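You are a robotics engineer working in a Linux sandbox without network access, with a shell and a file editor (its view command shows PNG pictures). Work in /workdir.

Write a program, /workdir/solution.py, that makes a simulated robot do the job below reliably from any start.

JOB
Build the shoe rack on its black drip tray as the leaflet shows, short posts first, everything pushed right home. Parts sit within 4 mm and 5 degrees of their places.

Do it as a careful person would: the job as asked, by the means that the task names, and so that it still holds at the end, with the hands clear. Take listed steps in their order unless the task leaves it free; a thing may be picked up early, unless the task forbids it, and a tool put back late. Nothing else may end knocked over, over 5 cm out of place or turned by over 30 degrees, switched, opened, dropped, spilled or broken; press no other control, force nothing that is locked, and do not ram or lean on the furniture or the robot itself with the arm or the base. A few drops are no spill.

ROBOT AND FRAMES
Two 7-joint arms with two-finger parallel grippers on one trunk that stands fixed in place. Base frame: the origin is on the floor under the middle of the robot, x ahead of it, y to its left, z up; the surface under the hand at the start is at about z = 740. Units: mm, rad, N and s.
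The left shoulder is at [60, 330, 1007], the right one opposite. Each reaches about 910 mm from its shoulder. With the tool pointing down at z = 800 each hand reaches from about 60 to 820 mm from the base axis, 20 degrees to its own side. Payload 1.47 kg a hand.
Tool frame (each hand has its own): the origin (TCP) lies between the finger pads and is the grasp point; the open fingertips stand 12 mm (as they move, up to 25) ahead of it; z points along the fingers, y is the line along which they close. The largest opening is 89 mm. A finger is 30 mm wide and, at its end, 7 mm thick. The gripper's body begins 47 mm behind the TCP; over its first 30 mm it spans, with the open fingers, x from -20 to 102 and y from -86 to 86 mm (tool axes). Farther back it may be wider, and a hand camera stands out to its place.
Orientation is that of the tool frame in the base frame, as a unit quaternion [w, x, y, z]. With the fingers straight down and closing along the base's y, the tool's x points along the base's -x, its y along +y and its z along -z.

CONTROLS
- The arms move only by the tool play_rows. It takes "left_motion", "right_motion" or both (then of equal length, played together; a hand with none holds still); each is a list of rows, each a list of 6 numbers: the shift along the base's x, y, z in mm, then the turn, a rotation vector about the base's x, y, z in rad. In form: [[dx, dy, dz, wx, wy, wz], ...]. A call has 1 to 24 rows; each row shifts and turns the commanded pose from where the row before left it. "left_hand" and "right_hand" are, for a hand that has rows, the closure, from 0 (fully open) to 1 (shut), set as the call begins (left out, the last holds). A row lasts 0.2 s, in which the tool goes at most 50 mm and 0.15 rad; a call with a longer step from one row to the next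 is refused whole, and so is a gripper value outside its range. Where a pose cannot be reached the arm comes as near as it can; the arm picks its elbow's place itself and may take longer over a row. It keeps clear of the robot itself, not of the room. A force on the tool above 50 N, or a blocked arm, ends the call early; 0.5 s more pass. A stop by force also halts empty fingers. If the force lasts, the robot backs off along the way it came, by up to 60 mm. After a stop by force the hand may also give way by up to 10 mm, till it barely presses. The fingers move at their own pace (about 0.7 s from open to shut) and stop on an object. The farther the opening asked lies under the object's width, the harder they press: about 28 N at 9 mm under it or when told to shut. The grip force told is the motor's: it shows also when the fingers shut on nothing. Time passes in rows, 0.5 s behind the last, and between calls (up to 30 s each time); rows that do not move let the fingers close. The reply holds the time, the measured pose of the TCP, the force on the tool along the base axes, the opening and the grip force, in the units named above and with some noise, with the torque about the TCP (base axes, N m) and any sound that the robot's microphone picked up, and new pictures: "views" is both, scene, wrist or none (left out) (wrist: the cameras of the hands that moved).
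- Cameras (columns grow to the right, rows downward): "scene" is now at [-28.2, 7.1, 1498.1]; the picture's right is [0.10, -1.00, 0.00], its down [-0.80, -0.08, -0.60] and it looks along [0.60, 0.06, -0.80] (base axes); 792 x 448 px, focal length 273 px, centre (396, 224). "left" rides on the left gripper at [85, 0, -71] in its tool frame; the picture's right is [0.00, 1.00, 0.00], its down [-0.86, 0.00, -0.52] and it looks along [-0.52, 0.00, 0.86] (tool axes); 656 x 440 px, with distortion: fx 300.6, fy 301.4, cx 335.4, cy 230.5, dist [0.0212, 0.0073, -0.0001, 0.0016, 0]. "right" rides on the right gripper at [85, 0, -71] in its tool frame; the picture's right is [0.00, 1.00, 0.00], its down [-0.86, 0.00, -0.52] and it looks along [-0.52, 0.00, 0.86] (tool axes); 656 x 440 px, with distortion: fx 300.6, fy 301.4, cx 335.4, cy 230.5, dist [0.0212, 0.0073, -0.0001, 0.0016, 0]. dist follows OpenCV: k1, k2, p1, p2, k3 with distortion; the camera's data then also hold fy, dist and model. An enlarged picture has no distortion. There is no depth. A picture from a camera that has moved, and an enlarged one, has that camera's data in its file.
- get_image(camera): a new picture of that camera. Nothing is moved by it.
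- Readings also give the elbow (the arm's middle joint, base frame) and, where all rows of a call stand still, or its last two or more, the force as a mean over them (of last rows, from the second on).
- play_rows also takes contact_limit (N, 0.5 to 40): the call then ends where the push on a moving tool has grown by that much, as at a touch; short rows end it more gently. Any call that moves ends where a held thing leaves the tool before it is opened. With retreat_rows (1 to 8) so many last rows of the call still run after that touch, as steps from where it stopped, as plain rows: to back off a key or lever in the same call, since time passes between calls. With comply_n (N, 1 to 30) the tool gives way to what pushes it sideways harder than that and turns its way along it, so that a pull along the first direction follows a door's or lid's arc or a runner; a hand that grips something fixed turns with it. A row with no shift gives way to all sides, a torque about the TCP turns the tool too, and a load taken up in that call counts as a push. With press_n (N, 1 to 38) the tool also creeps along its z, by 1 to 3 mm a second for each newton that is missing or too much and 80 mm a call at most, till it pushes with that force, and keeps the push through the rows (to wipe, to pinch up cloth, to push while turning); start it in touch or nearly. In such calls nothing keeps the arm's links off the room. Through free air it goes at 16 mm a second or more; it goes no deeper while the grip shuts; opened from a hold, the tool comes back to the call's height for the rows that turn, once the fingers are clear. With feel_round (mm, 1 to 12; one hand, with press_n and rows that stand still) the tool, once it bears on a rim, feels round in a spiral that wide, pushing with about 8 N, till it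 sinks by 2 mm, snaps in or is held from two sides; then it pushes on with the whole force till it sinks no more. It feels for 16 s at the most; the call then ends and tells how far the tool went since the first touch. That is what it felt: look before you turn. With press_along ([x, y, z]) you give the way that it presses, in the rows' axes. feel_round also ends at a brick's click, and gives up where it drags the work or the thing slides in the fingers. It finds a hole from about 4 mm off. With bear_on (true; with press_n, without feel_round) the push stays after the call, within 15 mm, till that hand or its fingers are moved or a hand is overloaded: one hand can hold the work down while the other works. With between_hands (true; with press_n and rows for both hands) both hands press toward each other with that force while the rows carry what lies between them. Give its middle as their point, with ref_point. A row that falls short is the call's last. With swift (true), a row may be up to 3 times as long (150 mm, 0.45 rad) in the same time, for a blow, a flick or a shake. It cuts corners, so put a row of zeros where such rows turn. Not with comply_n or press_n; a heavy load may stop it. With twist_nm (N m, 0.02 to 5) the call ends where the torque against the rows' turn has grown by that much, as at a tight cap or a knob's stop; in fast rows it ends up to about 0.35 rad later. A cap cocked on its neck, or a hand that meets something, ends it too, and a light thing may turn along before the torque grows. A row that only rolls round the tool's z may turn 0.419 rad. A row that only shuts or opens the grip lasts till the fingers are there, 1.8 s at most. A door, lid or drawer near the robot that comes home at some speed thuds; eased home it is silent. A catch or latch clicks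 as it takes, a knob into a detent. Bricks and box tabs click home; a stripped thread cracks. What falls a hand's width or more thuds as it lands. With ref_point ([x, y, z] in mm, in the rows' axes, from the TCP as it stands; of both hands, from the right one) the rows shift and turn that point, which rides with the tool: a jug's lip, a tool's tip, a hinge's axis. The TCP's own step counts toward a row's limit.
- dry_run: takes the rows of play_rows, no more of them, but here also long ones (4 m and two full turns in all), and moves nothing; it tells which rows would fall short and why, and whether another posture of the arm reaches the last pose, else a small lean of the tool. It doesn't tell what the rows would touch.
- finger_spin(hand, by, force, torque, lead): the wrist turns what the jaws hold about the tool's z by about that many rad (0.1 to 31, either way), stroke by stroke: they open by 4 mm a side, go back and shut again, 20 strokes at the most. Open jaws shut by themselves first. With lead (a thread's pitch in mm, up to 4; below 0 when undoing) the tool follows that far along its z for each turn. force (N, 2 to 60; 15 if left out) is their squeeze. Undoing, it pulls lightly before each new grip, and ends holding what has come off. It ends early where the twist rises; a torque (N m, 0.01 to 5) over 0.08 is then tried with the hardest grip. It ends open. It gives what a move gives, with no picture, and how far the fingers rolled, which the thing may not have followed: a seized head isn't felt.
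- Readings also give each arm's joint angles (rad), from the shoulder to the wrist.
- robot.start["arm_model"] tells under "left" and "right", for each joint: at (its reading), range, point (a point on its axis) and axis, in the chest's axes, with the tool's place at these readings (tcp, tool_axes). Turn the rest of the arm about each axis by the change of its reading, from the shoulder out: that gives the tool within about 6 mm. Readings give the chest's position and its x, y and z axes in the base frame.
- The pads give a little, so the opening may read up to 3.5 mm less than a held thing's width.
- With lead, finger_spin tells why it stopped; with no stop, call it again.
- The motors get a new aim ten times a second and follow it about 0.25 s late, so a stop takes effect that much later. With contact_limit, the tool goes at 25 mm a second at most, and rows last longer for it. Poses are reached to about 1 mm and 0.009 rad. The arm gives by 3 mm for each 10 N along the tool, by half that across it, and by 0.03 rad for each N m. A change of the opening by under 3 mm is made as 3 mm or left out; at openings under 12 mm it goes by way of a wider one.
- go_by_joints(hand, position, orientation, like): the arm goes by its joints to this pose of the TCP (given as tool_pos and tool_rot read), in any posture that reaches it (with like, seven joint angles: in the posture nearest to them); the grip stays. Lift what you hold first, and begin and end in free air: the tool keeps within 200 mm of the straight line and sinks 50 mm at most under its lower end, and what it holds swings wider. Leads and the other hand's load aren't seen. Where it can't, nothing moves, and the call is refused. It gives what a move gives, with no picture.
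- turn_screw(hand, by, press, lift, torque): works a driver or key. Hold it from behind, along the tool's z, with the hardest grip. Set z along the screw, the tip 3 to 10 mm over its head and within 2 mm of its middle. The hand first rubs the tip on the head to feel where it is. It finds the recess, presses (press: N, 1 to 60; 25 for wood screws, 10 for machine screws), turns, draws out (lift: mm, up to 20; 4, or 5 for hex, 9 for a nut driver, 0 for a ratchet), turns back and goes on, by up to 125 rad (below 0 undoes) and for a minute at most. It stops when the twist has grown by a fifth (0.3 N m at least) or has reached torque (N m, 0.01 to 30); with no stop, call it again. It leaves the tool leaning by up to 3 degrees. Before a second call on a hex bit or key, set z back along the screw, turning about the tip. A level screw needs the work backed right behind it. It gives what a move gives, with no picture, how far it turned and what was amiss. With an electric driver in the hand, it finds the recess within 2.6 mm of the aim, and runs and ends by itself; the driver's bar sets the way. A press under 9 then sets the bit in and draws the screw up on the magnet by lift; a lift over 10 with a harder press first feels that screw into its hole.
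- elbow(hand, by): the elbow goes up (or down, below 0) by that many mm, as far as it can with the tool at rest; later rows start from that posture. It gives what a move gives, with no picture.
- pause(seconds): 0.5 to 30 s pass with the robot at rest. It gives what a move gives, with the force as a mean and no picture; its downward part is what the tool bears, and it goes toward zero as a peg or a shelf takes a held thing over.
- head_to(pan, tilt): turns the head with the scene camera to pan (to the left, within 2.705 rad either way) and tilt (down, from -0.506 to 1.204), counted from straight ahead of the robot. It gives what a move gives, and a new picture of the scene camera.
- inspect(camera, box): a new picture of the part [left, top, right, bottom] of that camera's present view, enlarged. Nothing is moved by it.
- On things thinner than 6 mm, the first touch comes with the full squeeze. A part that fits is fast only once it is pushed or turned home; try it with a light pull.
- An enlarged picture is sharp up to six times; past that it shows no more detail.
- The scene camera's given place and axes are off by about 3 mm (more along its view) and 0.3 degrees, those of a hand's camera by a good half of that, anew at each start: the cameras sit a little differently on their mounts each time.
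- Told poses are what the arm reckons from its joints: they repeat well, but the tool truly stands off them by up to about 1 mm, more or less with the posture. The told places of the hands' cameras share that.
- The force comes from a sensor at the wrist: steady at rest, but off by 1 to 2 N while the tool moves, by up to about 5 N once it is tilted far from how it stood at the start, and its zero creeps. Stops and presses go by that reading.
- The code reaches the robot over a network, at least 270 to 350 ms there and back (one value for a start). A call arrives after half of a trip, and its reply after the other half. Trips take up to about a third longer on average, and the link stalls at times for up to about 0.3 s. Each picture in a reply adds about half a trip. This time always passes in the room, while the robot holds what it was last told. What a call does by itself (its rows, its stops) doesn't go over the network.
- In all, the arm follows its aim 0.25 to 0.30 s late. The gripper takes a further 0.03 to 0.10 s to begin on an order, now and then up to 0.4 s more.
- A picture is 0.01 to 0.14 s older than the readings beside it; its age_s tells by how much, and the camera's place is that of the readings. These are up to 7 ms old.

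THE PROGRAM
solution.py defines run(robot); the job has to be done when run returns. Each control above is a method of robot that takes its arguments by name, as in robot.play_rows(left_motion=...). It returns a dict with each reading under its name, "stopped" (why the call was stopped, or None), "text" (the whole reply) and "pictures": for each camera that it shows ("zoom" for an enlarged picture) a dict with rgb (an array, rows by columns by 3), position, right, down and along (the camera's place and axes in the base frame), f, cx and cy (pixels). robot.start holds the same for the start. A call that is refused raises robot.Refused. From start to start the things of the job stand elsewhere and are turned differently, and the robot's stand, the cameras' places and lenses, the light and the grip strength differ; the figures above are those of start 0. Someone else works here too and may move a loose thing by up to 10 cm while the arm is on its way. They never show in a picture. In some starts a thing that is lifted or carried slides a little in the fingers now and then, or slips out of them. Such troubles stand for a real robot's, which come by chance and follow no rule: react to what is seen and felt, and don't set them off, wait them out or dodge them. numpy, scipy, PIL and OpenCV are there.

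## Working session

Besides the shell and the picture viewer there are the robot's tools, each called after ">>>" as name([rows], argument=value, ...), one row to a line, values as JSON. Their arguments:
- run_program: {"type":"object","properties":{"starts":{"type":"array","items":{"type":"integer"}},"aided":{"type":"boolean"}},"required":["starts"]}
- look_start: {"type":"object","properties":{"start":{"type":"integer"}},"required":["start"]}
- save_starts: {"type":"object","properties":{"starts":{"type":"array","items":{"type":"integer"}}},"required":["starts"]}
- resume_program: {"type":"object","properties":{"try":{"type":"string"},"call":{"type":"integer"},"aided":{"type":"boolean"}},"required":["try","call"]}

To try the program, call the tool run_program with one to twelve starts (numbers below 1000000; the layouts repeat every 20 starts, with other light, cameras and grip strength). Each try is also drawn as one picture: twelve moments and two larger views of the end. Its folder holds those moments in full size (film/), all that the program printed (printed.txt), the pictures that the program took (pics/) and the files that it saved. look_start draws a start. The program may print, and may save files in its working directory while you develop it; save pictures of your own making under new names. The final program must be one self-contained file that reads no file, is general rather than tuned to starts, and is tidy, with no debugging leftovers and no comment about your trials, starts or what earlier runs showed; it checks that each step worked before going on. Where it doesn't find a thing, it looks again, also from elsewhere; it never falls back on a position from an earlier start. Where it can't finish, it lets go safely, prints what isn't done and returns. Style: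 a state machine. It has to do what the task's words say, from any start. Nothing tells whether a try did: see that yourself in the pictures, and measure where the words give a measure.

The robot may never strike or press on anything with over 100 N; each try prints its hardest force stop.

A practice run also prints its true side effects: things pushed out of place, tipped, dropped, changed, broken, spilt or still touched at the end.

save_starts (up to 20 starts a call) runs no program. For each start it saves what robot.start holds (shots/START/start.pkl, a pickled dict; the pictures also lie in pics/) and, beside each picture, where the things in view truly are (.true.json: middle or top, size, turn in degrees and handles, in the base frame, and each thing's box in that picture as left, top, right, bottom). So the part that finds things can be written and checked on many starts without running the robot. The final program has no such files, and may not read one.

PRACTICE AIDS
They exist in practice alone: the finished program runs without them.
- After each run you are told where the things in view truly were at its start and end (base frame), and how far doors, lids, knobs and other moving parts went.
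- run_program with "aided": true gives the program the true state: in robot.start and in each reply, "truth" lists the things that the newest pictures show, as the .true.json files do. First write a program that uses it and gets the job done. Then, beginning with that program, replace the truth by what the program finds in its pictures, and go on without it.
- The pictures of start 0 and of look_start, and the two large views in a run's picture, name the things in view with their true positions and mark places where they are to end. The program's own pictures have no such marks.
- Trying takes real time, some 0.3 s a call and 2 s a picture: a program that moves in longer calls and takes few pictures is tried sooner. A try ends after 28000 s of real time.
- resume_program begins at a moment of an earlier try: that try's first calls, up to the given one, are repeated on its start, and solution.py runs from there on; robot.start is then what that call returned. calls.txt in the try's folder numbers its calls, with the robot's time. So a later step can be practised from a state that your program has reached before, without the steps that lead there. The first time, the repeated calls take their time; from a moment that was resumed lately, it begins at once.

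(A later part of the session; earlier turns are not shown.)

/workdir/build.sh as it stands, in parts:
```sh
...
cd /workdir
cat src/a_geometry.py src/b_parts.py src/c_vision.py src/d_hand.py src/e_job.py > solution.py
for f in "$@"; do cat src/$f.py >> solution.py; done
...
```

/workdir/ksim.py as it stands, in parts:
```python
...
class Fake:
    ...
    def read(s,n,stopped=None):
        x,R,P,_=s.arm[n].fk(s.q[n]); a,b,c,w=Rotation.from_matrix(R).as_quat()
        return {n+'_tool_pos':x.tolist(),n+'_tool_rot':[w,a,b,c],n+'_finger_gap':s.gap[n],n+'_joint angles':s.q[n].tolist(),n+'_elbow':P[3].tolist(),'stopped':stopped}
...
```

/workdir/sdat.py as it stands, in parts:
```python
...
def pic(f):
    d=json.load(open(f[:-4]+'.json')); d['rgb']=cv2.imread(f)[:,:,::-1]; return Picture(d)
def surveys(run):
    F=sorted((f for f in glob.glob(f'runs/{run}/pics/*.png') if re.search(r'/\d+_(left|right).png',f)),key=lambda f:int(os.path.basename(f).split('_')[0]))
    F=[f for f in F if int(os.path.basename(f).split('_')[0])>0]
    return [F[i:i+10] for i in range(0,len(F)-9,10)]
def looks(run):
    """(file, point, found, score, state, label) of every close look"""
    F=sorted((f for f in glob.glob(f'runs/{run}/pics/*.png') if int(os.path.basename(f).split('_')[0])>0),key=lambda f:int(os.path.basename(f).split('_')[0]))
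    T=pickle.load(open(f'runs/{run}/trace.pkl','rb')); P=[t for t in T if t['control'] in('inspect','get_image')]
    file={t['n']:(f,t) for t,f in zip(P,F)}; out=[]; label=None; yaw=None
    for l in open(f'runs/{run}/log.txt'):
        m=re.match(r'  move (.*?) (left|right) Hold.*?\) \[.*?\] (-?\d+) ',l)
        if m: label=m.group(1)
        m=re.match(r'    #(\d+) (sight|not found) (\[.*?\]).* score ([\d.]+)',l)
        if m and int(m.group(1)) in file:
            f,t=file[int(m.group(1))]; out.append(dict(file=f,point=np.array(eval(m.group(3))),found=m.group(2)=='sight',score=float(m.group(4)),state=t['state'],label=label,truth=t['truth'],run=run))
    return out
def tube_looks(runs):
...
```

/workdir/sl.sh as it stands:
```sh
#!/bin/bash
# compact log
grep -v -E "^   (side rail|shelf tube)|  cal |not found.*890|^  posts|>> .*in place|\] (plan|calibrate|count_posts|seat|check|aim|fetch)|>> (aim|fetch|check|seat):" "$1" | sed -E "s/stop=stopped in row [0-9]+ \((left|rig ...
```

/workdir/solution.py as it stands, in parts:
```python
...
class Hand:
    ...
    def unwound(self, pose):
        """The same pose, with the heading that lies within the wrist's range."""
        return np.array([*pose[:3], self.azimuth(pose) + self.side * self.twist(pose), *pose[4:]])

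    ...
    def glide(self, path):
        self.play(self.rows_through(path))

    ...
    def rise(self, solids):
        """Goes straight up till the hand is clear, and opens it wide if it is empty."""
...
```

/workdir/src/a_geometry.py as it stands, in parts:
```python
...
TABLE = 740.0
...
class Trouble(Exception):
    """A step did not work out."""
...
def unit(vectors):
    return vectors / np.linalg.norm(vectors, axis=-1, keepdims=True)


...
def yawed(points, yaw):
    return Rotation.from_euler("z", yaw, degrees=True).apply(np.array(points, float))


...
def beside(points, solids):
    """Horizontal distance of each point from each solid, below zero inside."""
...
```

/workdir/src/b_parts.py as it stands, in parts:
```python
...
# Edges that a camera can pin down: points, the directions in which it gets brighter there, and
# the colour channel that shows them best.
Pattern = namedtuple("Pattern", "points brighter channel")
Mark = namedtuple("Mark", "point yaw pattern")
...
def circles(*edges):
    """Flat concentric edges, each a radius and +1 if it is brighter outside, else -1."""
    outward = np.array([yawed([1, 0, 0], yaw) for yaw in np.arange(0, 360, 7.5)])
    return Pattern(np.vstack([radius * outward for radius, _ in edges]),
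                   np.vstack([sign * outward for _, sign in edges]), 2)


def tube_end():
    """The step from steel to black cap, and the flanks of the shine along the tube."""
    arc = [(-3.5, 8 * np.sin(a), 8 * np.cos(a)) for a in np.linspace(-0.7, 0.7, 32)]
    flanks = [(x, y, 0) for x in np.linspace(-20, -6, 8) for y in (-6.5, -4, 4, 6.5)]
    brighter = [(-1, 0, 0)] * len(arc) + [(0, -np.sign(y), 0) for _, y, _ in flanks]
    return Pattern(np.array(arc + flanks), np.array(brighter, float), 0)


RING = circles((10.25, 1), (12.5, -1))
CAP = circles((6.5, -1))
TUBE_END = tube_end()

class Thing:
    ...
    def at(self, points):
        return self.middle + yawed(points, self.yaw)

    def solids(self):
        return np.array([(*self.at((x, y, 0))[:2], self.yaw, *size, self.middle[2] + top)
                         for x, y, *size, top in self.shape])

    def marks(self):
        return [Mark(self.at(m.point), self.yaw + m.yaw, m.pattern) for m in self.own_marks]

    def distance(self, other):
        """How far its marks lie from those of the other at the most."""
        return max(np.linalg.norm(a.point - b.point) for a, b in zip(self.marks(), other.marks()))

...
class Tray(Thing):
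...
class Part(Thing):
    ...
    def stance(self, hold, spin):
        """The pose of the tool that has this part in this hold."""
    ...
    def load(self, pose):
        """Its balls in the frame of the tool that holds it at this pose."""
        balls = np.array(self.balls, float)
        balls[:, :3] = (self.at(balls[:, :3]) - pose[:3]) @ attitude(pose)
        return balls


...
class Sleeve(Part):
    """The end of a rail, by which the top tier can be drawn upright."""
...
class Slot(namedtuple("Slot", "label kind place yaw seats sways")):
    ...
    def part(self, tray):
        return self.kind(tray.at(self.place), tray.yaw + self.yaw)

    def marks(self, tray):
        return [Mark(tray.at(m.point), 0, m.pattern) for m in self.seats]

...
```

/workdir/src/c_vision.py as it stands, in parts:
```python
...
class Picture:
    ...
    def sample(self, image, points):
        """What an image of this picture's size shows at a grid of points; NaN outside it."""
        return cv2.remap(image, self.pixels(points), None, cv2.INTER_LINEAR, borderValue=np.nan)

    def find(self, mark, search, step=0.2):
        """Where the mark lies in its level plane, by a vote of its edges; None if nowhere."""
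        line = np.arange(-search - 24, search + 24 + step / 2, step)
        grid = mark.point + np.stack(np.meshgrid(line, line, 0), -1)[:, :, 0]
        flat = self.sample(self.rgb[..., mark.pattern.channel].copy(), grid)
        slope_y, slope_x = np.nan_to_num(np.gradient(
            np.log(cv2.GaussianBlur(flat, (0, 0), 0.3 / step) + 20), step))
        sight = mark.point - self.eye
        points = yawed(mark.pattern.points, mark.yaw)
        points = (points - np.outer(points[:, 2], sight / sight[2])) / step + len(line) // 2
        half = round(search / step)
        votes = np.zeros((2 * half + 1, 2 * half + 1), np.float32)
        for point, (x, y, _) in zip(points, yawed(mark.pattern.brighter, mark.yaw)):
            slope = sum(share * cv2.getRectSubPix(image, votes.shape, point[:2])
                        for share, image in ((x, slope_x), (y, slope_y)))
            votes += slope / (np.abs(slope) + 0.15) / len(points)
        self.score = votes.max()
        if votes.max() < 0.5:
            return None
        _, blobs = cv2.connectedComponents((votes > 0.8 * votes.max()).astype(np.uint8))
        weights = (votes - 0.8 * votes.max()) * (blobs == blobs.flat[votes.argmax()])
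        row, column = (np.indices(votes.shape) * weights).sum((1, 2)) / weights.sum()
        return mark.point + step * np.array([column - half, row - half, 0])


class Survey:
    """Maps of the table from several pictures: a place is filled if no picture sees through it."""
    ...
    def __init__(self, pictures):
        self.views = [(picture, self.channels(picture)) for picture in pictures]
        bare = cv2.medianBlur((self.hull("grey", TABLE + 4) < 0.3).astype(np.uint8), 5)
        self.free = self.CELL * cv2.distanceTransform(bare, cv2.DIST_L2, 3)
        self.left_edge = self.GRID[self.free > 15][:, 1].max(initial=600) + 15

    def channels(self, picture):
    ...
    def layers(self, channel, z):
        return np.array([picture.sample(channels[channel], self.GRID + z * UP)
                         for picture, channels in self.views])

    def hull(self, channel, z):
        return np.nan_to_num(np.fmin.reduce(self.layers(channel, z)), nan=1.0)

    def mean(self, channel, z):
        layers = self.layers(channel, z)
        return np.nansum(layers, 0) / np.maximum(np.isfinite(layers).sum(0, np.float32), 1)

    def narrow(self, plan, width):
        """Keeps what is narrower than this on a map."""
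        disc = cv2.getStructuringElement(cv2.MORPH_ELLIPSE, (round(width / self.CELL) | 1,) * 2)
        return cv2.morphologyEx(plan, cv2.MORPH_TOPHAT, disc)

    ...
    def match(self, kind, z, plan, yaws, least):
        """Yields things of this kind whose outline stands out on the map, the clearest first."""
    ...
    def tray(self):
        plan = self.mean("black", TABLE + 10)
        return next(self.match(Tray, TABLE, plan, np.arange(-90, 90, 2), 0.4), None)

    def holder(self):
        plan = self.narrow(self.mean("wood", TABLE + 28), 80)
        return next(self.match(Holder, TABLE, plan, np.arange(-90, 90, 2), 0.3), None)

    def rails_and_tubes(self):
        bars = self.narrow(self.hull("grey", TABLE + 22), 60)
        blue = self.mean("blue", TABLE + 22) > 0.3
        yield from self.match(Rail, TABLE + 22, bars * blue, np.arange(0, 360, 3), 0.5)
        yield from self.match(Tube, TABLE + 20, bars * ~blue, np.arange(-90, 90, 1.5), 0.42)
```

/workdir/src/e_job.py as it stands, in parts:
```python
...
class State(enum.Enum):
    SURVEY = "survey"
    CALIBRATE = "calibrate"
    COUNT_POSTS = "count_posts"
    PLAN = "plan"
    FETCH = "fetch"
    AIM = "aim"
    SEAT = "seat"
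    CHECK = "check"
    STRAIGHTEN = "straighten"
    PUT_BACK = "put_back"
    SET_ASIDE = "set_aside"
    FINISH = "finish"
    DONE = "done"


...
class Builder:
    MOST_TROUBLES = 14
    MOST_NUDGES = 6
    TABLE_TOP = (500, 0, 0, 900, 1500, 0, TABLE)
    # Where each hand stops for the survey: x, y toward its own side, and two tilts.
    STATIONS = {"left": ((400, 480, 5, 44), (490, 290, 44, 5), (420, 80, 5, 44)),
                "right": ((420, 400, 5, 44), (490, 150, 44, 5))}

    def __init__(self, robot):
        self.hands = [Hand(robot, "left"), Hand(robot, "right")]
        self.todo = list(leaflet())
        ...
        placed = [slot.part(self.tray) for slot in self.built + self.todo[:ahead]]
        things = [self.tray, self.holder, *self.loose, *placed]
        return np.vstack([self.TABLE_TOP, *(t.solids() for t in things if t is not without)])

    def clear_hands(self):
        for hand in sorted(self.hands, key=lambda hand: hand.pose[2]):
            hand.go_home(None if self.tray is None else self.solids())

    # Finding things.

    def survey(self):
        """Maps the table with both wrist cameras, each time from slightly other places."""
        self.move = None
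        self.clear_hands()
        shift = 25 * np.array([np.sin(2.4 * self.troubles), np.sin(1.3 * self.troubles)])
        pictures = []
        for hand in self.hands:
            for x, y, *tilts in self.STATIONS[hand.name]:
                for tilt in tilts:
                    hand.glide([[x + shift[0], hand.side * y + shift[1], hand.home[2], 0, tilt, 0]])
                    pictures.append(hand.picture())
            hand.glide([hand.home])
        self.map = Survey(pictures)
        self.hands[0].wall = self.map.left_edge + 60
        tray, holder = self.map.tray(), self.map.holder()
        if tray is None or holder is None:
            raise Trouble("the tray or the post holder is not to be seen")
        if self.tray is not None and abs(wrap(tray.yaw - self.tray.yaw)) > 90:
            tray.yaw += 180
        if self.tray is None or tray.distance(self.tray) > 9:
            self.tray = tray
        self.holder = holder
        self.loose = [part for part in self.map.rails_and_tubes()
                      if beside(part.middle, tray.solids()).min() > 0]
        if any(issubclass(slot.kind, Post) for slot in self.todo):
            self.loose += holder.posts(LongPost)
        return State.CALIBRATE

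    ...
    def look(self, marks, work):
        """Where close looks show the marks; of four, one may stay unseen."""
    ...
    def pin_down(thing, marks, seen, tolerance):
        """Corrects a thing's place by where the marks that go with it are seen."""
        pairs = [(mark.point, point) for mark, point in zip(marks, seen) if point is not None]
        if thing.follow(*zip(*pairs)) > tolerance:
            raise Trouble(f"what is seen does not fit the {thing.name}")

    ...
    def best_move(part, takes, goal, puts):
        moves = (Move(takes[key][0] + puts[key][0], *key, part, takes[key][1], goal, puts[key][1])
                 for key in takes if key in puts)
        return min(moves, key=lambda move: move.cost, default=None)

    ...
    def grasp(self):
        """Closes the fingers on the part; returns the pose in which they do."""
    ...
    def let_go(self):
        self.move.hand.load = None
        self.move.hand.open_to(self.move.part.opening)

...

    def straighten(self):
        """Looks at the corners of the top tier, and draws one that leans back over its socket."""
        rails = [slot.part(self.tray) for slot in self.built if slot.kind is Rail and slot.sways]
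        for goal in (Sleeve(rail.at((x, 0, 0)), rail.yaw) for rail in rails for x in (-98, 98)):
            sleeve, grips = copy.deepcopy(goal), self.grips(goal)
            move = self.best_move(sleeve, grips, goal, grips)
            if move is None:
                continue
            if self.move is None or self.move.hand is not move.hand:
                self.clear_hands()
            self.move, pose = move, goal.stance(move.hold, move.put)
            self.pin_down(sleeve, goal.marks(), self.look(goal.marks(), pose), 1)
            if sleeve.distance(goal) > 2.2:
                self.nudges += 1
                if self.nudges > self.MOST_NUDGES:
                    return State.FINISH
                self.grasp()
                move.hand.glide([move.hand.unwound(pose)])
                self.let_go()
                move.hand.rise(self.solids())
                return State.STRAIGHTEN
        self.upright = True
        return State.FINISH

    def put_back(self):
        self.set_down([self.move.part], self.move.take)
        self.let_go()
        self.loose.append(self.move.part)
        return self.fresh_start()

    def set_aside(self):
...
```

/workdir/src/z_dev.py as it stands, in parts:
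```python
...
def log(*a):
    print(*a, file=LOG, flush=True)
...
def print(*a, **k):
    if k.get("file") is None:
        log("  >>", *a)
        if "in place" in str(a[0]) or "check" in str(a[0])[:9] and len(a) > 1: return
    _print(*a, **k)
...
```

View /workdir/tmp/v.png

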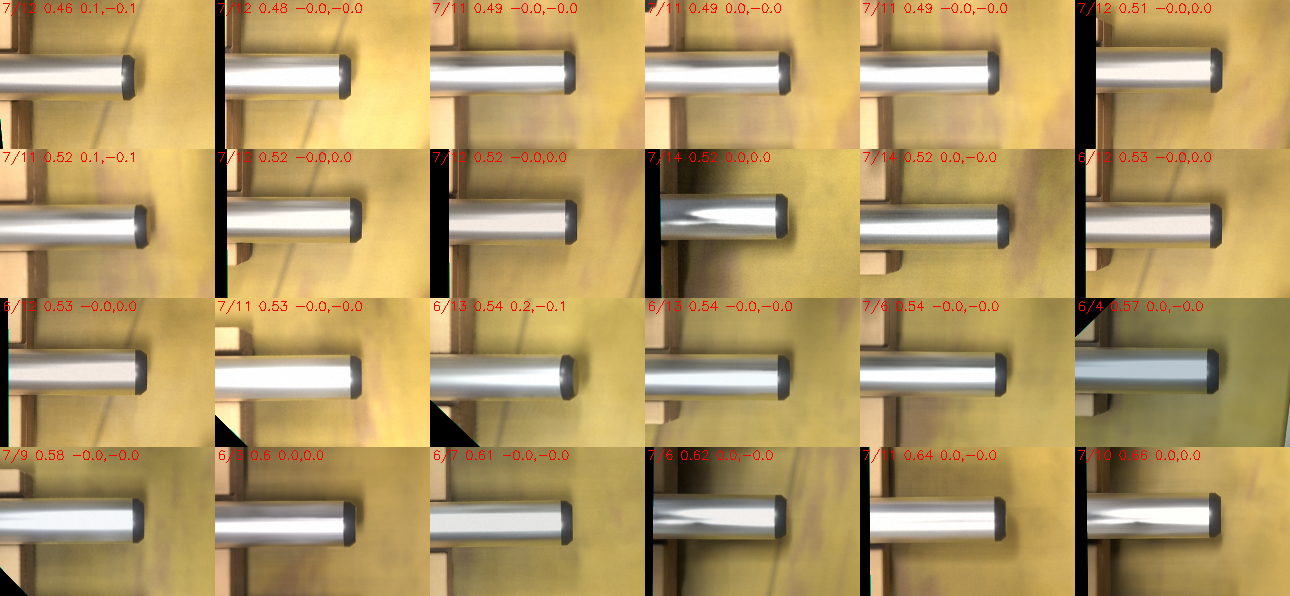

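```bash
cd /workdir; python3 - <<'E'
s=open('src/b_parts.py').read()
old=s[s.index("def tube_end():"):s.index("RING = circles")]
new='''def tube_end():
    """The outline of the black cap of a lying tube: against the steel, at its face and its sides."""
    edges = [(-3.7, 8 * np.sin(a), 8 * np.cos(a), -1, 0) for a in np.linspace(-0.9, 0.9, 28)]
    edges += [(0.2, y, 0, 1, 0) for y in np.linspace(-5.5, 5.5, 16)]
    edges += [(x, side * y, 0, out, side * 0.9) for side in (-1, 1)
              for x, y, out in np.linspace((-3.2, 8.1, 0), (-0.8, 7.1, 0.6), 10)]
    edges = np.array(edges)
    return Pattern(edges[:, :3], unit(np.c_[edges[:, 3:], 0 * edges[:, 0]]), [0, 1, 2])


'''
s=s.replace(old,new).replace("for _, sign in edges]), 2)","for _, sign in edges]), [2])")
s=s.replace('''the colour channel that shows them best.
Pattern = namedtuple("Pattern", "points brighter channel")''','''the colour channels that show them best.
Pattern = namedtuple("Pattern", "points brighter channels")''')
open('src/b_parts.py','w').write(s)
s=open('src/c_vision.py').read()
s=s.replace("self.rgb[..., mark.pattern.channel].copy()","self.rgb[..., mark.pattern.channels].max(-1)")
open('src/c_vision.py','w').write(s)
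E
cat > t_tube.py <<'E'
exec(open('sdat.py').read())
R=[os.path.basename(d) for d in sorted(glob.glob('runs/01[67]_*'))]
D=[e for e in tube_looks(R) if abs(e['along']-155)<8]
sc=[];of=[];fs=[];avg=0
for e in D:
    p=pic(e['file']); f=p.find(Mark(e['point'],e['yaw'],TUBE_END),14); sc.append(p.score)
    if f is not None and e['found']: of.append(yawed(f-e['point'],-e['yaw'])[:2])
    if f is not None:
        u,v=np.meshgrid(np.arange(-8,4,.1),np.arange(-11,11,.1)); avg=avg+p.sample(p.rgb.max(-1),f+yawed(np.c_[u.ravel(),v.ravel(),0*u.ravel()],e['yaw']).reshape(*u.shape,3))/len(D)
    for sh in((-26,0,0),(22,0,0),(0,26,0)):
        p.find(Mark(e['point']+yawed(sh,e['yaw']),e['yaw'],TUBE_END),14); fs.append(p.score)
print('stand',np.percentile(sc,[0,2,10,50,100]).round(2),'off',np.mean(of,0).round(2),np.std(of,0).round(2),np.abs(of).max(0).round(1),'false',np.percentile(fs,[50,95,100]).round(2))
g=np.log(avg+20); print('x edges',[(round(-8+.1*np.gradient(g[110+dy]).argmin(),1),round(-8+.1*np.gradient(g[110+dy]).argmax(),1)) for dy in(-60,-30,0,30,60)],'y edges',[(round(-11+.1*np.gradient(g[:,80+dx]).argmin(),1),round(-11+.1*np.gradient(g[:,80+dx]).argmax(),1)) for dx in(-30,-22,-15,-8,-3)])
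sc=[];of=[]
for r in R:
    ty=float(re.findall(r'  tray \[.*?\] (-?[\d.]+) goal',open(f'runs/{r}/log.txt').read())[-1]); c=np.array(eval(re.findall(r'  tray (\[.*?\]) -?[\d.]+ goal',open(f'runs/{r}/log.txt').read())[-1]))
    for e in looks(r):
        if e['point'][2] in(820,974):
            a=yawed(e['point']-c,-ty); yaw=ty+90*np.sign(a[1]); nom=c*[1,1,0]+yawed((60*round(a[0]/60),155*np.sign(a[1]),e['point'][2]),ty)
            p=pic(e['file']); f=p.find(Mark(nom,yaw,TUBE_END),14); sc.append(p.score)
            if f is not None: of.append(yawed(f-nom,-yaw)[:2])
print('rack',len(sc),np.percentile(sc,[0,2,10,50,100]).round(2),'off',np.mean(of,0).round(2),np.std(of,0).round(2),np.abs(of).max(0).round(1))
E
python3 t_tube.py
```

```text
stand [0.71 0.77 0.79 0.81 0.85] off [ 0.22 -0.04] [1.24 1.44] [2.8 3.9] false [0.23 0.56 0.83]
x edges [(np.float64(-3.8), np.float64(0.3)), (np.float64(-3.8), np.float64(0.3)), (np.float64(-3.8), np.float64(0.3)), (np.float64(-3.8), np.float64(0.3)), (np.float64(-3.8), np.float64(0.3))] y edges [(np.float64(-7.8), np.float64(7.8)), (np.float64(-7.8), np.float64(7.8)), (np.float64(-7.7), np.float64(7.6)), (np.float64(-7.1), np.float64(7.1)), (np.float64(-6.7), np.float64(6.7))]
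rack 248 [0.48 0.52 0.56 0.75 0.84] off [-0.07 -0.18] [1.83 1.44] [12.3 12.1]
```

```bash
cd /workdir; python3 - <<'E'
s=open('src/b_parts.py').read()
s=s.replace("(-3.7, 8 *","(-3.8, 8 *").replace("(0.2, y, 0","(0.3, y, 0").replace("(-3.2, 8.1, 0), (-0.8, 7.1, 0.6)","(-3.2, 7.9, -0.1), (-0.8, 7.2, 0.6)")
open('src/b_parts.py','w').write(s)
s=open('src/c_vision.py').read()
old=s[s.index("    def rails_and_tubes"):]
new='''    def rails(self):
        blue = self.mean("blue", TABLE + 22) > 0.3
        plan = self.narrow(self.hull("grey", TABLE + 22), 60) * blue
        return self.match(Rail, TABLE + 22, plan, np.arange(0, 360, 3), 0.5)

    def tubes(self):
        blue = cv2.dilate(self.hull("blue", TABLE + 22), np.ones((7, 7))) > 0.3
        plan = self.narrow(np.clip(2.5 * self.hull("grey", TABLE + 20) - 1.1, 0, 1), 60) * ~blue
        return self.match(Tube, TABLE + 20, plan, np.arange(-90, 90, 1.5), 0.42)


'''
open('src/c_vision.py','w').write(s.replace(old,new))
s=open('src/e_job.py').read()
s=s.replace("in self.map.rails_and_tubes()","in (*self.map.rails(), *self.map.tubes())"); open('src/e_job.py','w').write(s)
s=open('sdat.py').read()
old=s[s.index("def surveys(run)"):s.index("def looks(run)")]
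new='''def surveys(run):
    F=sorted((f for f in glob.glob(f'runs/{run}/pics/*.png') if int(os.path.basename(f).split('_')[0])>0),key=lambda f:int(os.path.basename(f).split('_')[0]))
    T=pickle.load(open(f'runs/{run}/trace.pkl','rb')); P=[t for t in T if t['control'] in('inspect','get_image')]; S=[]; last=-99
    for t,f in zip(P,F):
        if t['control']=='get_image':
            if not S or len(S[-1][1])==10 or t['n']>last+6: S.append((t['n'],[]))
            S[-1][1].append(f); last=t['n']
    return [s for s in S if len(s[1])==10]
'''
open('sdat.py','w').write(s.replace(old,new))
E
cat > t_sv.py <<'E'
import sys
exec(open('sdat.py').read())
R=[os.path.basename(d) for d in sorted(glob.glob(sys.argv[1]))]
for r in R[int(sys.argv[2])::2]:
    log=open(f'runs/{r}/log.txt').read(); first=None
    for n,F in surveys(r)[:4]:
        s=Survey([pic(f) for f in F]); tray=s.tray(); H=s.holder()
        pre=re.split(r'#%d\] survey'%max(int(m) for m in re.findall(r'#(\d+)\] survey',log) if int(m)<n),log)[0]
        nt=6-len(re.findall('tube: in place',pre)); nr=4-len(re.findall('rail: in place',pre))
        m=Survey.match; Survey.match=lambda self,k,z,p,y,l:m(self,k,z,p,y,0.25)
        off=lambda p: beside(p.middle,tray.solids()).min()>0
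        T=[t for t in s.tubes() if off(t)]; Rl=[t for t in s.rails() if off(t)]; Survey.match=m
        first=first or T[:6]
        d=[np.abs(min((yawed(t.middle-f.middle,-f.yaw)[:2] for f in first),key=np.linalg.norm)) for t in T[:nt]]
        g=lambda L,k:f"{L[k-1].score:.2f}" if 0<k<=len(L) else '-'
        print(r[2:3],r[9:],n,f'tray {tray.score:.2f} hold {H.score:.2f} tubes {nt}: {g(T,nt)}|{g(T,nt+1)} d',np.max(d,0).round() if d else '',f'rails {nr}: {g(Rl,nr)}|{g(Rl,nr+1)}',flush=True)
E
export OMP_NUM_THREADS=1; (python3 t_sv.py 'runs/01[67]_*' 0 > tmp/k1.txt 2>&1 & python3 t_sv.py 'runs/01[67]_*' 1 > tmp/k2.txt 2>&1; wait); cat tmp/k1.txt tmp/k2.txt | cut -c1-120
```

```text
6 10 4 tray 0.88 hold 0.54 tubes 6: 0.71|0.37 d [0. 0.] rails 4: 0.79|0.33
6 10 214 tray 0.86 hold 0.53 tubes 6: 0.68|0.35 d [0. 0.] rails 4: 0.77|0.37
6 10 261 tray 0.86 hold 0.60 tubes 6: 0.70|0.40 d [2. 1.] rails 4: 0.80|0.36
6 10 309 tray 0.86 hold 0.55 tubes 6: 0.70|0.37 d [2. 1.] rails 4: 0.77|0.36
6 13 4 tray 0.92 hold 0.58 tubes 6: 0.56|0.55 d [0. 0.] rails 4: 0.81|0.28
6 13 582 tray 0.61 hold 0.61 tubes 3: 0.61|0.43 d [2. 2.] rails 0: -|-
6 13 652 tray 0.60 hold 0.63 tubes 3: 0.57|0.50 d [4. 2.] rails 0: -|-
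6 13 758 tray 0.55 hold 0.60 tubes 1: 0.64|0.51 d [2. 2.] rails 0: -|-
6 3 4 tray 0.90 hold 0.55 tubes 6: 0.64|0.34 d [0. 0.] rails 4: 0.80|0.31
6 5 4 tray 0.83 hold 0.47 tubes 6: 0.43|0.42 d [0. 0.] rails 4: 0.70|0.32
6 5 482 tray 0.62 hold 0.66 tubes 3: 0.40|0.38 d [58. 12.] rails 2: 0.76|0.36
6 5 637 tray 0.57 hold 0.63 tubes 3: 0.45|0.40 d [12. 44.] rails 0: -|-
6 5 696 tray 0.56 hold 0.64 tubes 3: 0.37|0.31 d [10. 44.] rails 0: -|-
7 10 4 tray 0.88 hold 0.54 tubes 6: 0.70|0.38 d [0. 0.] rails 4: 0.78|0.33
7 12 4 tray 0.90 hold 0.41 tubes 6: 0.45|0.34 d [0. 0.] rails 4: 0.83|0.33
7 12 323 tray 0.76 hold 0.51 tubes 5: 0.44|0.29 d [3. 1.] rails 2: 0.88|0.28
7 12 680 tray 0.60 hold 0.63 tubes 2: 0.43|0.30 d [3. 3.] rails 0: -|-
7 12 707 tray 0.61 hold 0.61 tubes 2: 0.45|0.40 d [3. 3.] rails 0: -|0.30
7 6 4 tray 0.93 hold 0.50 tubes 6: 0.54|0.40 d [0. 0.] rails 4: 0.69|0.35
7 6 239 tray 0.86 hold 0.57 tubes 6: 0.52|0.29 d [0. 0.] rails 3: 0.73|0.39
7 8 4 tray 0.89 hold 0.53 tubes 6: 0.50|0.42 d [0. 0.] rails 4: 0.80|0.32
7 8 190 tray 0.86 hold 0.59 tubes 6: 0.52|0.42 d [2. 2.] rails 4: 0.79|0.32
6 12 4 tray 0.90 hold 0.41 tubes 6: 0.44|0.33 d [0. 0.] rails 4: 0.83|0.33
6 12 191 tray 0.88 hold 0.51 tubes 6: 0.45|0.28 d [2. 2.] rails 4: 0.82|0.33
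6 12 609 tray 0.63 hold 0.62 tubes 3: 0.48|0.39 d [0. 0.] rails 1: 0.82|0.27
6 12 642 tray 0.62 hold 0.63 tubes 3: 0.45|0.29 d [0. 0.] rails 1: 0.83|0.27
6 18 4 tray 0.88 hold 0.52 tubes 6: 0.39|0.31 d [0. 0.] rails 4: 0.67|0.35
6 18 588 tray 0.60 hold 0.60 tubes 3: 0.43|0.30 d [2. 2.] rails 0: -|-
6 18 687 tray 0.58 hold 0.63 tubes 2: 0.28|- d [155. 364.] rails 0: -|-
6 4 4 tray 0.89 hold 0.44 tubes 6: 0.78|0.49 d [0. 0.] rails 4: 0.72|0.34
6 7 4 tray 0.91 hold 0.50 tubes 6: 0.48|0.38 d [0. 0.] rails 4: 0.66|0.30
6 7 625 tray 0.60 hold 0.67 tubes 2: 0.51|0.40 d [2. 2.] rails 0: -|-
6 7 679 tray 0.60 hold 0.65 tubes 2: 0.51|0.38 d [0. 2.] rails 0: -|-
6 7 733 tray 0.59 hold 0.67 tubes 2: 0.50|0.42 d [0. 2.] rails 0: -|-
7 11 4 tray 0.88 hold 0.54 tubes 6: 0.74|0.47 d [0. 0.] rails 4: 0.67|0.30
7 11 331 tray 0.67 hold 0.56 tubes 4: 0.75|0.36 d [2. 0.] rails 2: 0.71|0.27
7 14 4 tray 0.89 hold 0.57 tubes 6: 0.65|0.52 d [0. 0.] rails 4: 0.75|0.33
7 7 4 tray 0.91 hold 0.50 tubes 6: 0.45|0.37 d [0. 0.] rails 4: 0.66|0.30
7 9 4 tray 0.92 hold 0.53 tubes 6: 0.61|0.54 d [0. 0.] rails 4: 0.62|0.32
7 9 581 tray 0.61 hold 0.67 tubes 3: 0.66|0.54 d [2. 0.] rails 0: -|-
```

```bash
cd /workdir; cat > tmp/v2.py <<'E'
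exec(open('sdat.py').read())
rows=[]
for r,k in(('016_start13',0),('016_start5',1),('016_start18',2),('017_start9',1)):
    n,F=surveys(r)[k]; s=Survey([pic(f) for f in F]); g=s.hull('grey',760); L=s.layers('grey',760)
    med=np.nan_to_num(np.nanmedian(L,0),nan=1)
    m=Survey.match; Survey.match=lambda self,k,z,p,y,l:m(self,k,z,p,y,0.3); T=list(s.tubes()); Survey.match=m
    o=[]
    for a in(g,med):
        im=cv2.cvtColor(np.clip(a*255,0,255).astype(np.uint8),cv2.COLOR_GRAY2BGR)[50:420,40:370][::-1,::-1].copy(); o.append(im)
    for t in T[:9]:
        c=((t.middle[:2]-s.GRID[0,0,:2])/2); cv2.putText(o[0],f'{t.score*100:.0f}',(int(369-c[1])-8,int(419-c[0])),0,.4,(0,0,255),1)
    rows.append(np.vstack(o))
cv2.imwrite('tmp/v.png',np.hstack(rows))
E
python3 tmp/v2.py 2>&1 | grep -v -i warn | head
```

```text
  med=np.nan_to_num(np.nanmedian(L,0),nan=1)
```

View /workdir/tmp/v.png

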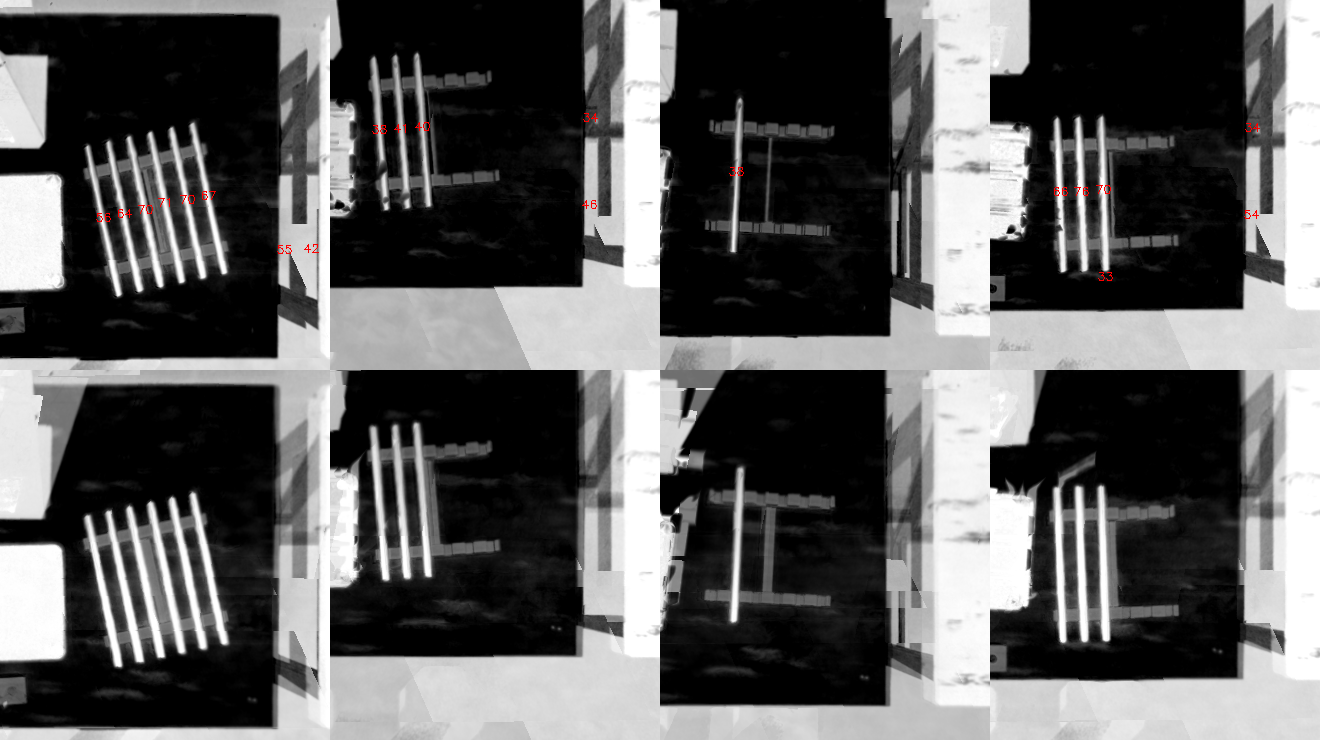

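```bash
cd /workdir; cat > t_sv2.py <<'E'
import sys,warnings; warnings.simplefilter('ignore')
exec(open('sdat.py').read())
R=[os.path.basename(d) for d in sorted(glob.glob('runs/01[67]_*'))]; O={}
for r in R[int(sys.argv[1])::2]:
    T=pickle.load(open(f'runs/{r}/trace.pkl','rb'))
    t0=max((x for t in T for x in t['truth'] or [] if 'tube' in x['name'] and x['centre'][2]<770),key=lambda x:x['centre'][1])
    slots=[np.array(t0['centre'])+yawed((0,-43*i,0),t0['yaw']) for i in range(6)]
    for n,F in surveys(r)[:3]:
        s=Survey([pic(f) for f in F]); tray=s.tray(); L=s.layers('grey',760); g=s.hull('grey',760); med=np.nan_to_num(np.nanmedian(L,0),nan=1)
        table=cv2.fillConvexPoly(np.zeros_like(g),cv2.convexHull(cv2.findNonZero((s.free>20).astype(np.uint8))),1); table=cv2.dilate(table,np.ones((17,17)))
        blue=cv2.dilate(s.hull("blue", TABLE + 22), np.ones((7, 7))) > 0.3
        for name,p in dict(hull=g,med=med,mix=np.sqrt(g*med),gate=med*(cv2.dilate(g,np.ones((3,3)))>0.55)).items():
            M=[t for t in s.match(Tube,760,s.narrow(p,60)*table*~blue,np.arange(-90,90,1.5),.25) if beside(t.middle,tray.solids()).min()>0]
            for t in M:
                d=min((np.abs(yawed(t.middle-c,-t0['yaw'])) for c in slots),key=np.linalg.norm)
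                O.setdefault((name,d[1]<6 and d[0]<30),[]).append((round(float(t.score),2),r[2:3]+'/'+r[9:],n,*(d[:2] if d[1]<6 and d[0]<30 else t.middle[:2]).round().astype(int).tolist()))
for k,v in sorted(O.items()): print(k,len(v),sorted(v,reverse=not k[1])[:3], np.max([x[3:] for x in v],0) if k[1] else '')
E
export OMP_NUM_THREADS=1; (python3 t_sv2.py 0 > tmp/k1.txt 2>&1 & python3 t_sv2.py 1 > tmp/k2.txt 2>&1; wait); cat tmp/k1.txt tmp/k2.txt | sed "s/np.//g; s/, /,/g; s/'//g" | sort | cut -c1-150
```

```text
(gate,False_) 185 [(0.49,7/9,4,614,-544),(0.47,7/14,4,496,-574),(0.47,6/4,4,696,-580)] 
(gate,False_) 249 [(0.78,6/13,4,978,-138),(0.76,6/13,582,978,-144),(0.7,6/13,582,976,408)] 
(gate,True_) 72 [(0.63,6/18,687,1,2),(0.64,6/18,4,1,1),(0.69,6/18,588,1,0)] [5 3]
(gate,True_) 91 [(0.66,6/5,482,1,0),(0.66,6/5,637,3,2),(0.67,6/5,4,1,2)] [18  6]
(hull,False_) 47 [(0.39,7/7,4,580,-482),(0.39,6/7,4,580,-482),(0.38,7/14,4,496,-574)] 
(hull,False_) 62 [(0.45,6/13,4,978,-382),(0.44,6/13,582,978,-386),(0.43,6/13,582,978,-210)] 
(hull,True_) 72 [(0.42,6/12,609,1,1),(0.43,6/12,191,1,1),(0.44,6/12,4,1,1)] [5 4]
(hull,True_) 91 [(0.42,7/12,323,3,2),(0.44,7/12,4,1,1),(0.45,7/12,680,2,2)] [18  5]
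(med,False_) 106 [(0.43,6/13,582,978,-386),(0.43,6/13,4,978,-382),(0.31,6/13,582,386,-252)] 
(med,False_) 78 [(0.33,6/7,679,782,-46),(0.3,6/4,4,408,-450),(0.29,7/9,581,784,-148)] 
(med,True_) 72 [(0.51,6/18,4,0,1),(0.52,6/12,609,2,3),(0.52,6/18,4,0,2)] [4 4]
(med,True_) 91 [(0.48,6/5,4,1,0),(0.51,6/5,637,1,0),(0.51,7/8,4,0,2)] [18  6]
(mix,False_) 51 [(0.37,7/7,4,580,-482),(0.36,6/7,4,580,-482),(0.34,6/7,679,568,-476)] 
(mix,False_) 72 [(0.44,6/13,582,978,-386),(0.44,6/13,4,978,-382),(0.4,6/13,582,978,-212)] 
(mix,True_) 72 [(0.45,6/12,609,3,2),(0.47,6/12,191,3,2),(0.48,6/12,4,1,2)] [4 4]
(mix,True_) 91 [(0.47,7/12,4,3,2),(0.47,7/12,323,3,2),(0.5,7/12,680,0,1)] [18  6]
```

```bash
cd /workdir; python3 - <<'E'
s=open('src/c_vision.py').read()
old=s[s.index("    def rails(self)"):]
new='''    def rails(self):
        blue = self.mean("blue", TABLE + 22) > 0.3
        plan = self.narrow(self.hull("grey", TABLE + 22), 60) * blue * self.table
        return self.match(Rail, TABLE + 22, plan, np.arange(0, 360, 3), 0.48)

    def tubes(self):
        blue = cv2.dilate(self.hull("blue", TABLE + 22), np.ones((7, 7))) > 0.3
        grey = np.ma.median(np.ma.masked_invalid(self.layers("grey", TABLE + 20)), 0).filled(1)
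        plan = self.narrow(grey, 60) * ~blue * self.table
        return self.match(Tube, TABLE + 20, plan, np.arange(-90, 90, 1.5), 0.38)


'''
s=s.replace(old,new)
s=s.replace('''        self.left_edge = self.GRID[self.free > 15][:, 1].max(initial=600) + 15
''','''        inner = (self.free > 15).astype(np.uint8)
        if not inner.any():
            raise Trouble("the table is not to be seen")
        self.table = cv2.fillConvexPoly(inner, cv2.convexHull(cv2.findNonZero(inner)), 1) > 0
        self.left_edge = self.GRID[self.table][:, 1].max() + 15
''')
open('src/c_vision.py','w').write(s)
s=open('src/e_job.py').read()
old=s[s.index("        self.loose = [part for part in (*self.map"):s.index("        if any(issubclass(slot.kind, Post) for slot in self.todo):\n            self.loose +=")]
new='''        wanted, self.loose = Counter(slot.kind for slot in self.todo), []
        for kind, parts in ((Rail, self.map.rails()), (Tube, self.map.tubes())):
            parts = (part for part in parts if beside(part.middle, tray.solids()).min() > 0)
            self.loose += itertools.islice(parts, wanted[kind])
'''
s=s.replace(old,new)
old=s[s.index("    def straighten(self)"):s.index("    def put_back(self)")]
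new='''    def straighten(self):
        """Looks whether the top rails stand over their places, and draws back one that leans."""
        for rail in (slot.part(self.tray) for slot in self.built if slot.kind is Rail and slot.sways):
            moves = [self.find_sleeve(Sleeve(rail.at((x, 0, 0)), rail.yaw)) for x in (-98, 98)]
            if np.linalg.norm(sum(move.part.middle - move.goal.middle for move in moves) / 2) > 3.2:
                self.nudges += 1
                if self.nudges > self.MOST_NUDGES:
                    return State.FINISH
                self.take_up(max(moves, key=lambda move: move.part.distance(move.goal)))
                return State.NUDGE
        self.upright = True
        return State.FINISH

    def find_sleeve(self, goal):
        """The move that would bring a sleeve from where it is seen to its place."""
        grips = self.grips(goal)
        self.take_up(self.best_move(copy.deepcopy(goal), grips, goal, grips))
        seen = self.look(goal.marks(), goal.stance(self.move.hold, self.move.put))
        self.pin_down(self.move.part, goal.marks(), seen, 1)
        return self.move

    def nudge(self):
        move = self.move
        self.grasp()
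        move.hand.glide([move.hand.unwound(move.goal.stance(move.hold, move.put))])
        self.let_go()
        move.hand.rise(self.solids())
        return State.STRAIGHTEN

'''
s=s.replace(old,new).replace('''    PUT_BACK = ''','''    NUDGE = "nudge"
    PUT_BACK = ''').replace("MOST_NUDGES = 6","MOST_NUDGES = 3")
s=s.replace('''    # Finding things.
''','''    def take_up(self, move):
        """Makes this the present move, with the other hand out of the way."""
        if move is None:
            raise Trouble("neither hand reaches the top of the rack")
        if self.move is None or self.move.hand is not move.hand:
            self.clear_hands()
        self.move = move

    # Finding things.
''')
open('src/e_job.py','w').write(s)
E
python3 jumps.py runs/017_* 2>&1 | cut -c1-150 | head -24; ./sl.sh runs/017_start9/log.txt | grep -B22 -m1 "TROUBLE the shelf" | cut -c1-150 | grep -v sight
```

```text
runs/017_start10
runs/017_start11
runs/017_start12
   slide#201 seat side rail [3.0, 0.0, 1.0] tilt0
runs/017_start14
   slide#639 seat shelf tube [2.0, -2.0, 0.0] tilt11
runs/017_start6
   MOVED#230 fetch side rail [627.0, 393.0, 762.0] [9.0, 89.0, 0.0] yaw -84.0>-83.0
runs/017_start7
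   MOVED#560 seat side rail [648.0, 24.0, 970.0] [-2.0, -8.0, 0.0] yaw 83.0>83.0
runs/017_start8
runs/017_start9
   MOVED#562 seat side rail [643.0, -55.0, 970.0] [-1.0, -8.0, 0.0] yaw 86.0>86.0
   MOVED#565 seat side rail [642.0, -63.0, 970.0] [1.0, 9.0, 0.0] yaw 86.0>86.0
   MOVED#568 seat side rail [643.0, -54.0, 970.0] [-1.0, -12.0, 1.0] yaw 86.0>86.0
   MOVED#570 put_back side rail [642.0, -65.0, 970.0] [-5.0, 8.0, 0.0] yaw 86.0>87.0
   MOVED#630 seat long post [755.0, 241.0, 893.0] [0.0, 9.0, 0.0] yaw -47.0>-47.0
   MOVED#630 seat long post [559.0, 253.0, 893.0] [1.0, 8.0, 0.0] yaw -63.0>-64.0
   MOVED#630 seat side rail [657.0, 233.0, 969.0] [2.0, 16.0, 1.0] yaw -93.0>-93.0
   MOVED#633 seat long post [756.0, 250.0, 893.0] [-1.0, -8.0, 0.0] yaw -47.0>-48.0
   MOVED#633 seat long post [560.0, 261.0, 893.0] [-1.0, -8.0, 0.0] yaw -64.0>-63.0
   MOVED#633 seat side rail [660.0, 249.0, 970.0] [-3.0, -15.0, -1.0] yaw -93.0>-93.0
   MOVED#636 seat long post [755.0, 241.0, 893.0] [1.0, 10.0, 0.0] yaw -48.0>-47.0
   MOVED#636 seat long post [559.0, 253.0, 893.0] [1.0, 9.0, 0.0] yaw -63.0>-64.0
  >>    check [-0.1 -2.   0.1]
  >>    check [ 0.1 -2.   0.2]
  truth ('side rail',[-2.0,-5.0,0.0],-94.0,{'tilt': 1})
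  move upper far tube right H(0,25,0) [612.0,-236.0,760.0] 2 S(0,12) -> [707.2,91.7,974.0] S(0,-36) 2.3
    #542 {cl: 6} -> z 779.4 xy [609.2,-240.0] F [-0.1,0.3,0.2] gap 34.0  rows 4
  part was [611.8,-235.9,760.0] 2.2 gap 16.0
  tray [647.3,95.3,740.0] -3.45 goal [707.2,91.7,974.0]
  set_down at [695.0,92.6,990.2,86.7,25.0,-36.0] shifts [[-0.5,3.5],[-0.5,-1.9],[-0.6,5.8],[-0.5,-4.2]] yaw 0.1
    #554 {cl: 2.5} -> z 999.4 xy [695.0,93.5] F [-0.2,-0.1,1.1] gap 16.0 TOUCH the commanded pose now lies on the row's line,as far along as the tool 
    #557 {cl: 2.5} -> z 999.3 xy [694.1,87.2] F [-0.2,0.3,0.5] gap 16.0 TOUCH the commanded pose now lies on the row's line,as far along as the tool g
    #560 {cl: 2.5} -> z 999.2 xy [695.2,94.8] F [-0.1,0.0,0.3] gap 16.0 TOUCH the commanded pose now lies on the row's line,as far along as the tool g
    #563 {cl: 2.5} -> z 999.2 xy [694.4,85.6] F [-0.1,0.2,0.4] gap 16.0 TOUCH the commanded pose now lies on the row's line,as far along as the tool g
    #566 {cl: 2.5} -> z 999.2 xy [695.4,96.9] F [-0.3,0.0,0.5] gap 16.0 TOUCH the commanded pose now lies on the row's line,as far along as the tool g
    #569 {cl: 2.5} -> z 999.1 xy [694.9,83.0] F [-0.2,0.4,0.5] gap 16.0 TOUCH the commanded pose now lies on the row's line,as far along as the tool g
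  height 8.9 pose off [-0.1,-9.6,8.9,-0.5,0.3,-0.0]
  TROUBLE the shelf tube does not go into its seat
```

```bash
cd /workdir; cat > ut.py <<'E'
# upper rails' lean and the tube in hand, call by call
import sys
exec(open('fin.py').read().split("if __name__")[0])
d=sys.argv[1]; a,b=map(int,sys.argv[2:4]); import re
m=re.findall(r'  tray (\[.*?\]) (-?[\d.]+) goal',open(d+'/log.txt').read())[-1]; tray=Tray(eval(m[0]),float(m[1])); last=None
for t in pickle.load(open(d+'/trace.pkl','rb')):
    if a<=t['n']<=b:
        o=[]
        for x in sorted(t['truth'] or [],key=lambda x:(x['name'],x['centre'][1])):
            p=yawed(np.array(x['centre'])-tray.middle,-tray.yaw)
            if 'rail' in x['name'] and p[2]>200: o.append(f"{'RL'[int(p[1]>0)]}{p[1]-155.5*np.sign(p[1]):.0f}/{x.get('tilt')}")
            if 'tube' in x['name'] and 220<p[2]<260: o.append(f"t({p[0]:.0f},{p[1]:.0f},{p[2]-234:.0f})/{x.get('tilt')}")
        if o!=last: print(f"#{t['n']}",t['state'][:4],*o,end=' | ')
        last=o
print()
E
python3 ut.py runs/017_start9 540 660; grep -A14 "#62[0-9]\] aim\|#61[0-9]\] aim" runs/017_start9/log.txt | grep -E "sight|set_down" | sed -E 's/slant.*//' | cut -c1-150; python3 ut.py runs/017_start7 545 600
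```

```text
#540 fetc R4/1 L-1/1 | #544 fetc R4/1 L-2/1 | #554 seat t(60,3,9)/61 R5/1 L-1/1 | #555 seat t(61,3,14)/61 R4/1 L-7/3 | #556 seat t(59,-4,14)/60 R-1/1 L-10/4 | #557 seat t(59,-3,9)/60 R-1/1 L-11/4 | #558 seat t(59,-3,14)/60 R-1/2 L-11/4 | #559 seat t(61,4,14)/61 R5/1 L-10/4 | #560 seat t(59,5,9)/61 R6/2 L-10/4 | #561 seat t(60,4,14)/61 R5/2 L-11/4 | #562 seat t(59,-6,14)/61 R-3/3 L-12/4 | #563 seat t(59,-5,9)/61 R-3/2 L-12/4 | #564 seat t(59,-5,14)/61 R-3/2 L-13/5 | #565 seat t(59,6,14)/60 R6/2 L-11/4 | #566 seat t(59,6,9)/60 R6/2 L-12/4 | #567 seat t(59,7,14)/60 R6/2 L-12/4 | #568 seat t(60,-9,14)/60 R-6/4 L-14/5 | #569 seat t(60,-7,9)/60 R-5/3 L-14/5 | #570 put_ R3/0 L-14/5 | #571 put_ R3/0 L-15/5 | #628 seat t(60,-18,9)/48 R3/0 L-16/8 | #629 seat t(60,-19,14)/48 R2/0 L-17/7 | #630 seat t(59,0,14)/48 R4/1 L-1/1 | #631 seat t(60,0,9)/48 R5/1 L-1/2 | #632 seat t(59,0,14)/48 R5/1 L-1/1 | #633 seat t(59,-21,14)/48 R3/0 L-16/7 | #634 seat t(60,-22,9)/48 R2/0 L-17/8 | #635 seat t(60,-21,14)/48 R2/0 L-17/8 | #636 seat t(59,3,13)/48 R4/1 L2/0 | #637 seat t(60,3,9)/48 R7/2 L2/1 | #638 seat t(60,3,14)/47 R7/1 L2/0 | #639 seat t(59,-24,14)/48 R4/1 L-16/7 | #640 seat t(59,-23,9)/48 R3/0 L-16/8 | #641 seat t(59,-23,14)/48 R2/0 L-16/7 | #642 seat t(60,5,13)/48 R6/1 L4/1 | #643 seat t(61,4,-0)/48 R6/1 L4/0 | #644 seat t(60,4,3)/48 R6/1 L2/0 | #645 seat t(60,-2,3)/47 R-0/1 L-3/1 | #646 seat t(61,-2,-0)/47 R1/0 L-3/2 | #647 seat t(61,-1,-0)/48 R1/0 L-3/2 | #648 seat t(59,1,-0)/54 R3/0 L-1/1 | #649 chec t(59,1,-0)/54 R3/0 L0/0 | 
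    #619 sight [539.7, -56.7, 992.0] off [-0.2, 1.8] 
    #621 sight [735.1, -68.5, 992.0] off [-0.5, 1.8] 
    #625 sight [557.7, 244.5, 992.0] off [-1.5, -16.5] 
  set_down at [697.2, 70.7, 992.4, 86.5, 37.0, -24.0] shifts [[-0.5, -16.7], [-0.5, 2.0], [-0.5, -19.0], [-0.5, 4.3]] yaw -0.0
#545 aim R3/1 L-3/0 | #552 seat R4/4 L-2/0 | #553 seat R4/2 L-4/1 | #554 seat R1/1 L-3/0 | #555 seat R2/2 L-4/1 | #557 seat R5/3 L-4/1 | #558 seat R6/4 L-4/1 | #559 seat R8/4 L-4/1 | #560 seat R-0/1 L-4/1 | #561 seat R-2/1 L-4/1 | #562 seat R-1/0 L-4/1 | #563 seat R3/2 L-1/0 | #566 seat R0/1 L-2/0 | #593 seat t(-2,2,9)/59 R1/2 L-2/0 | #594 seat t(-2,2,14)/59 R1/2 L-3/0 | #595 seat t(-2,-1,14)/59 R0/1 L-4/1 | #596 seat t(-3,-1,0)/59 R-1/0 L-3/1 | #597 seat t(-3,-1,3)/59 R-1/0 L-3/0 | #598 seat t(-1,0,2)/59 R1/1 L-2/0 | #599 seat t(-1,1,0)/59 R2/1 L-1/0 | #600 seat t(-1,1,0)/59 R1/2 L-1/0 | 
```

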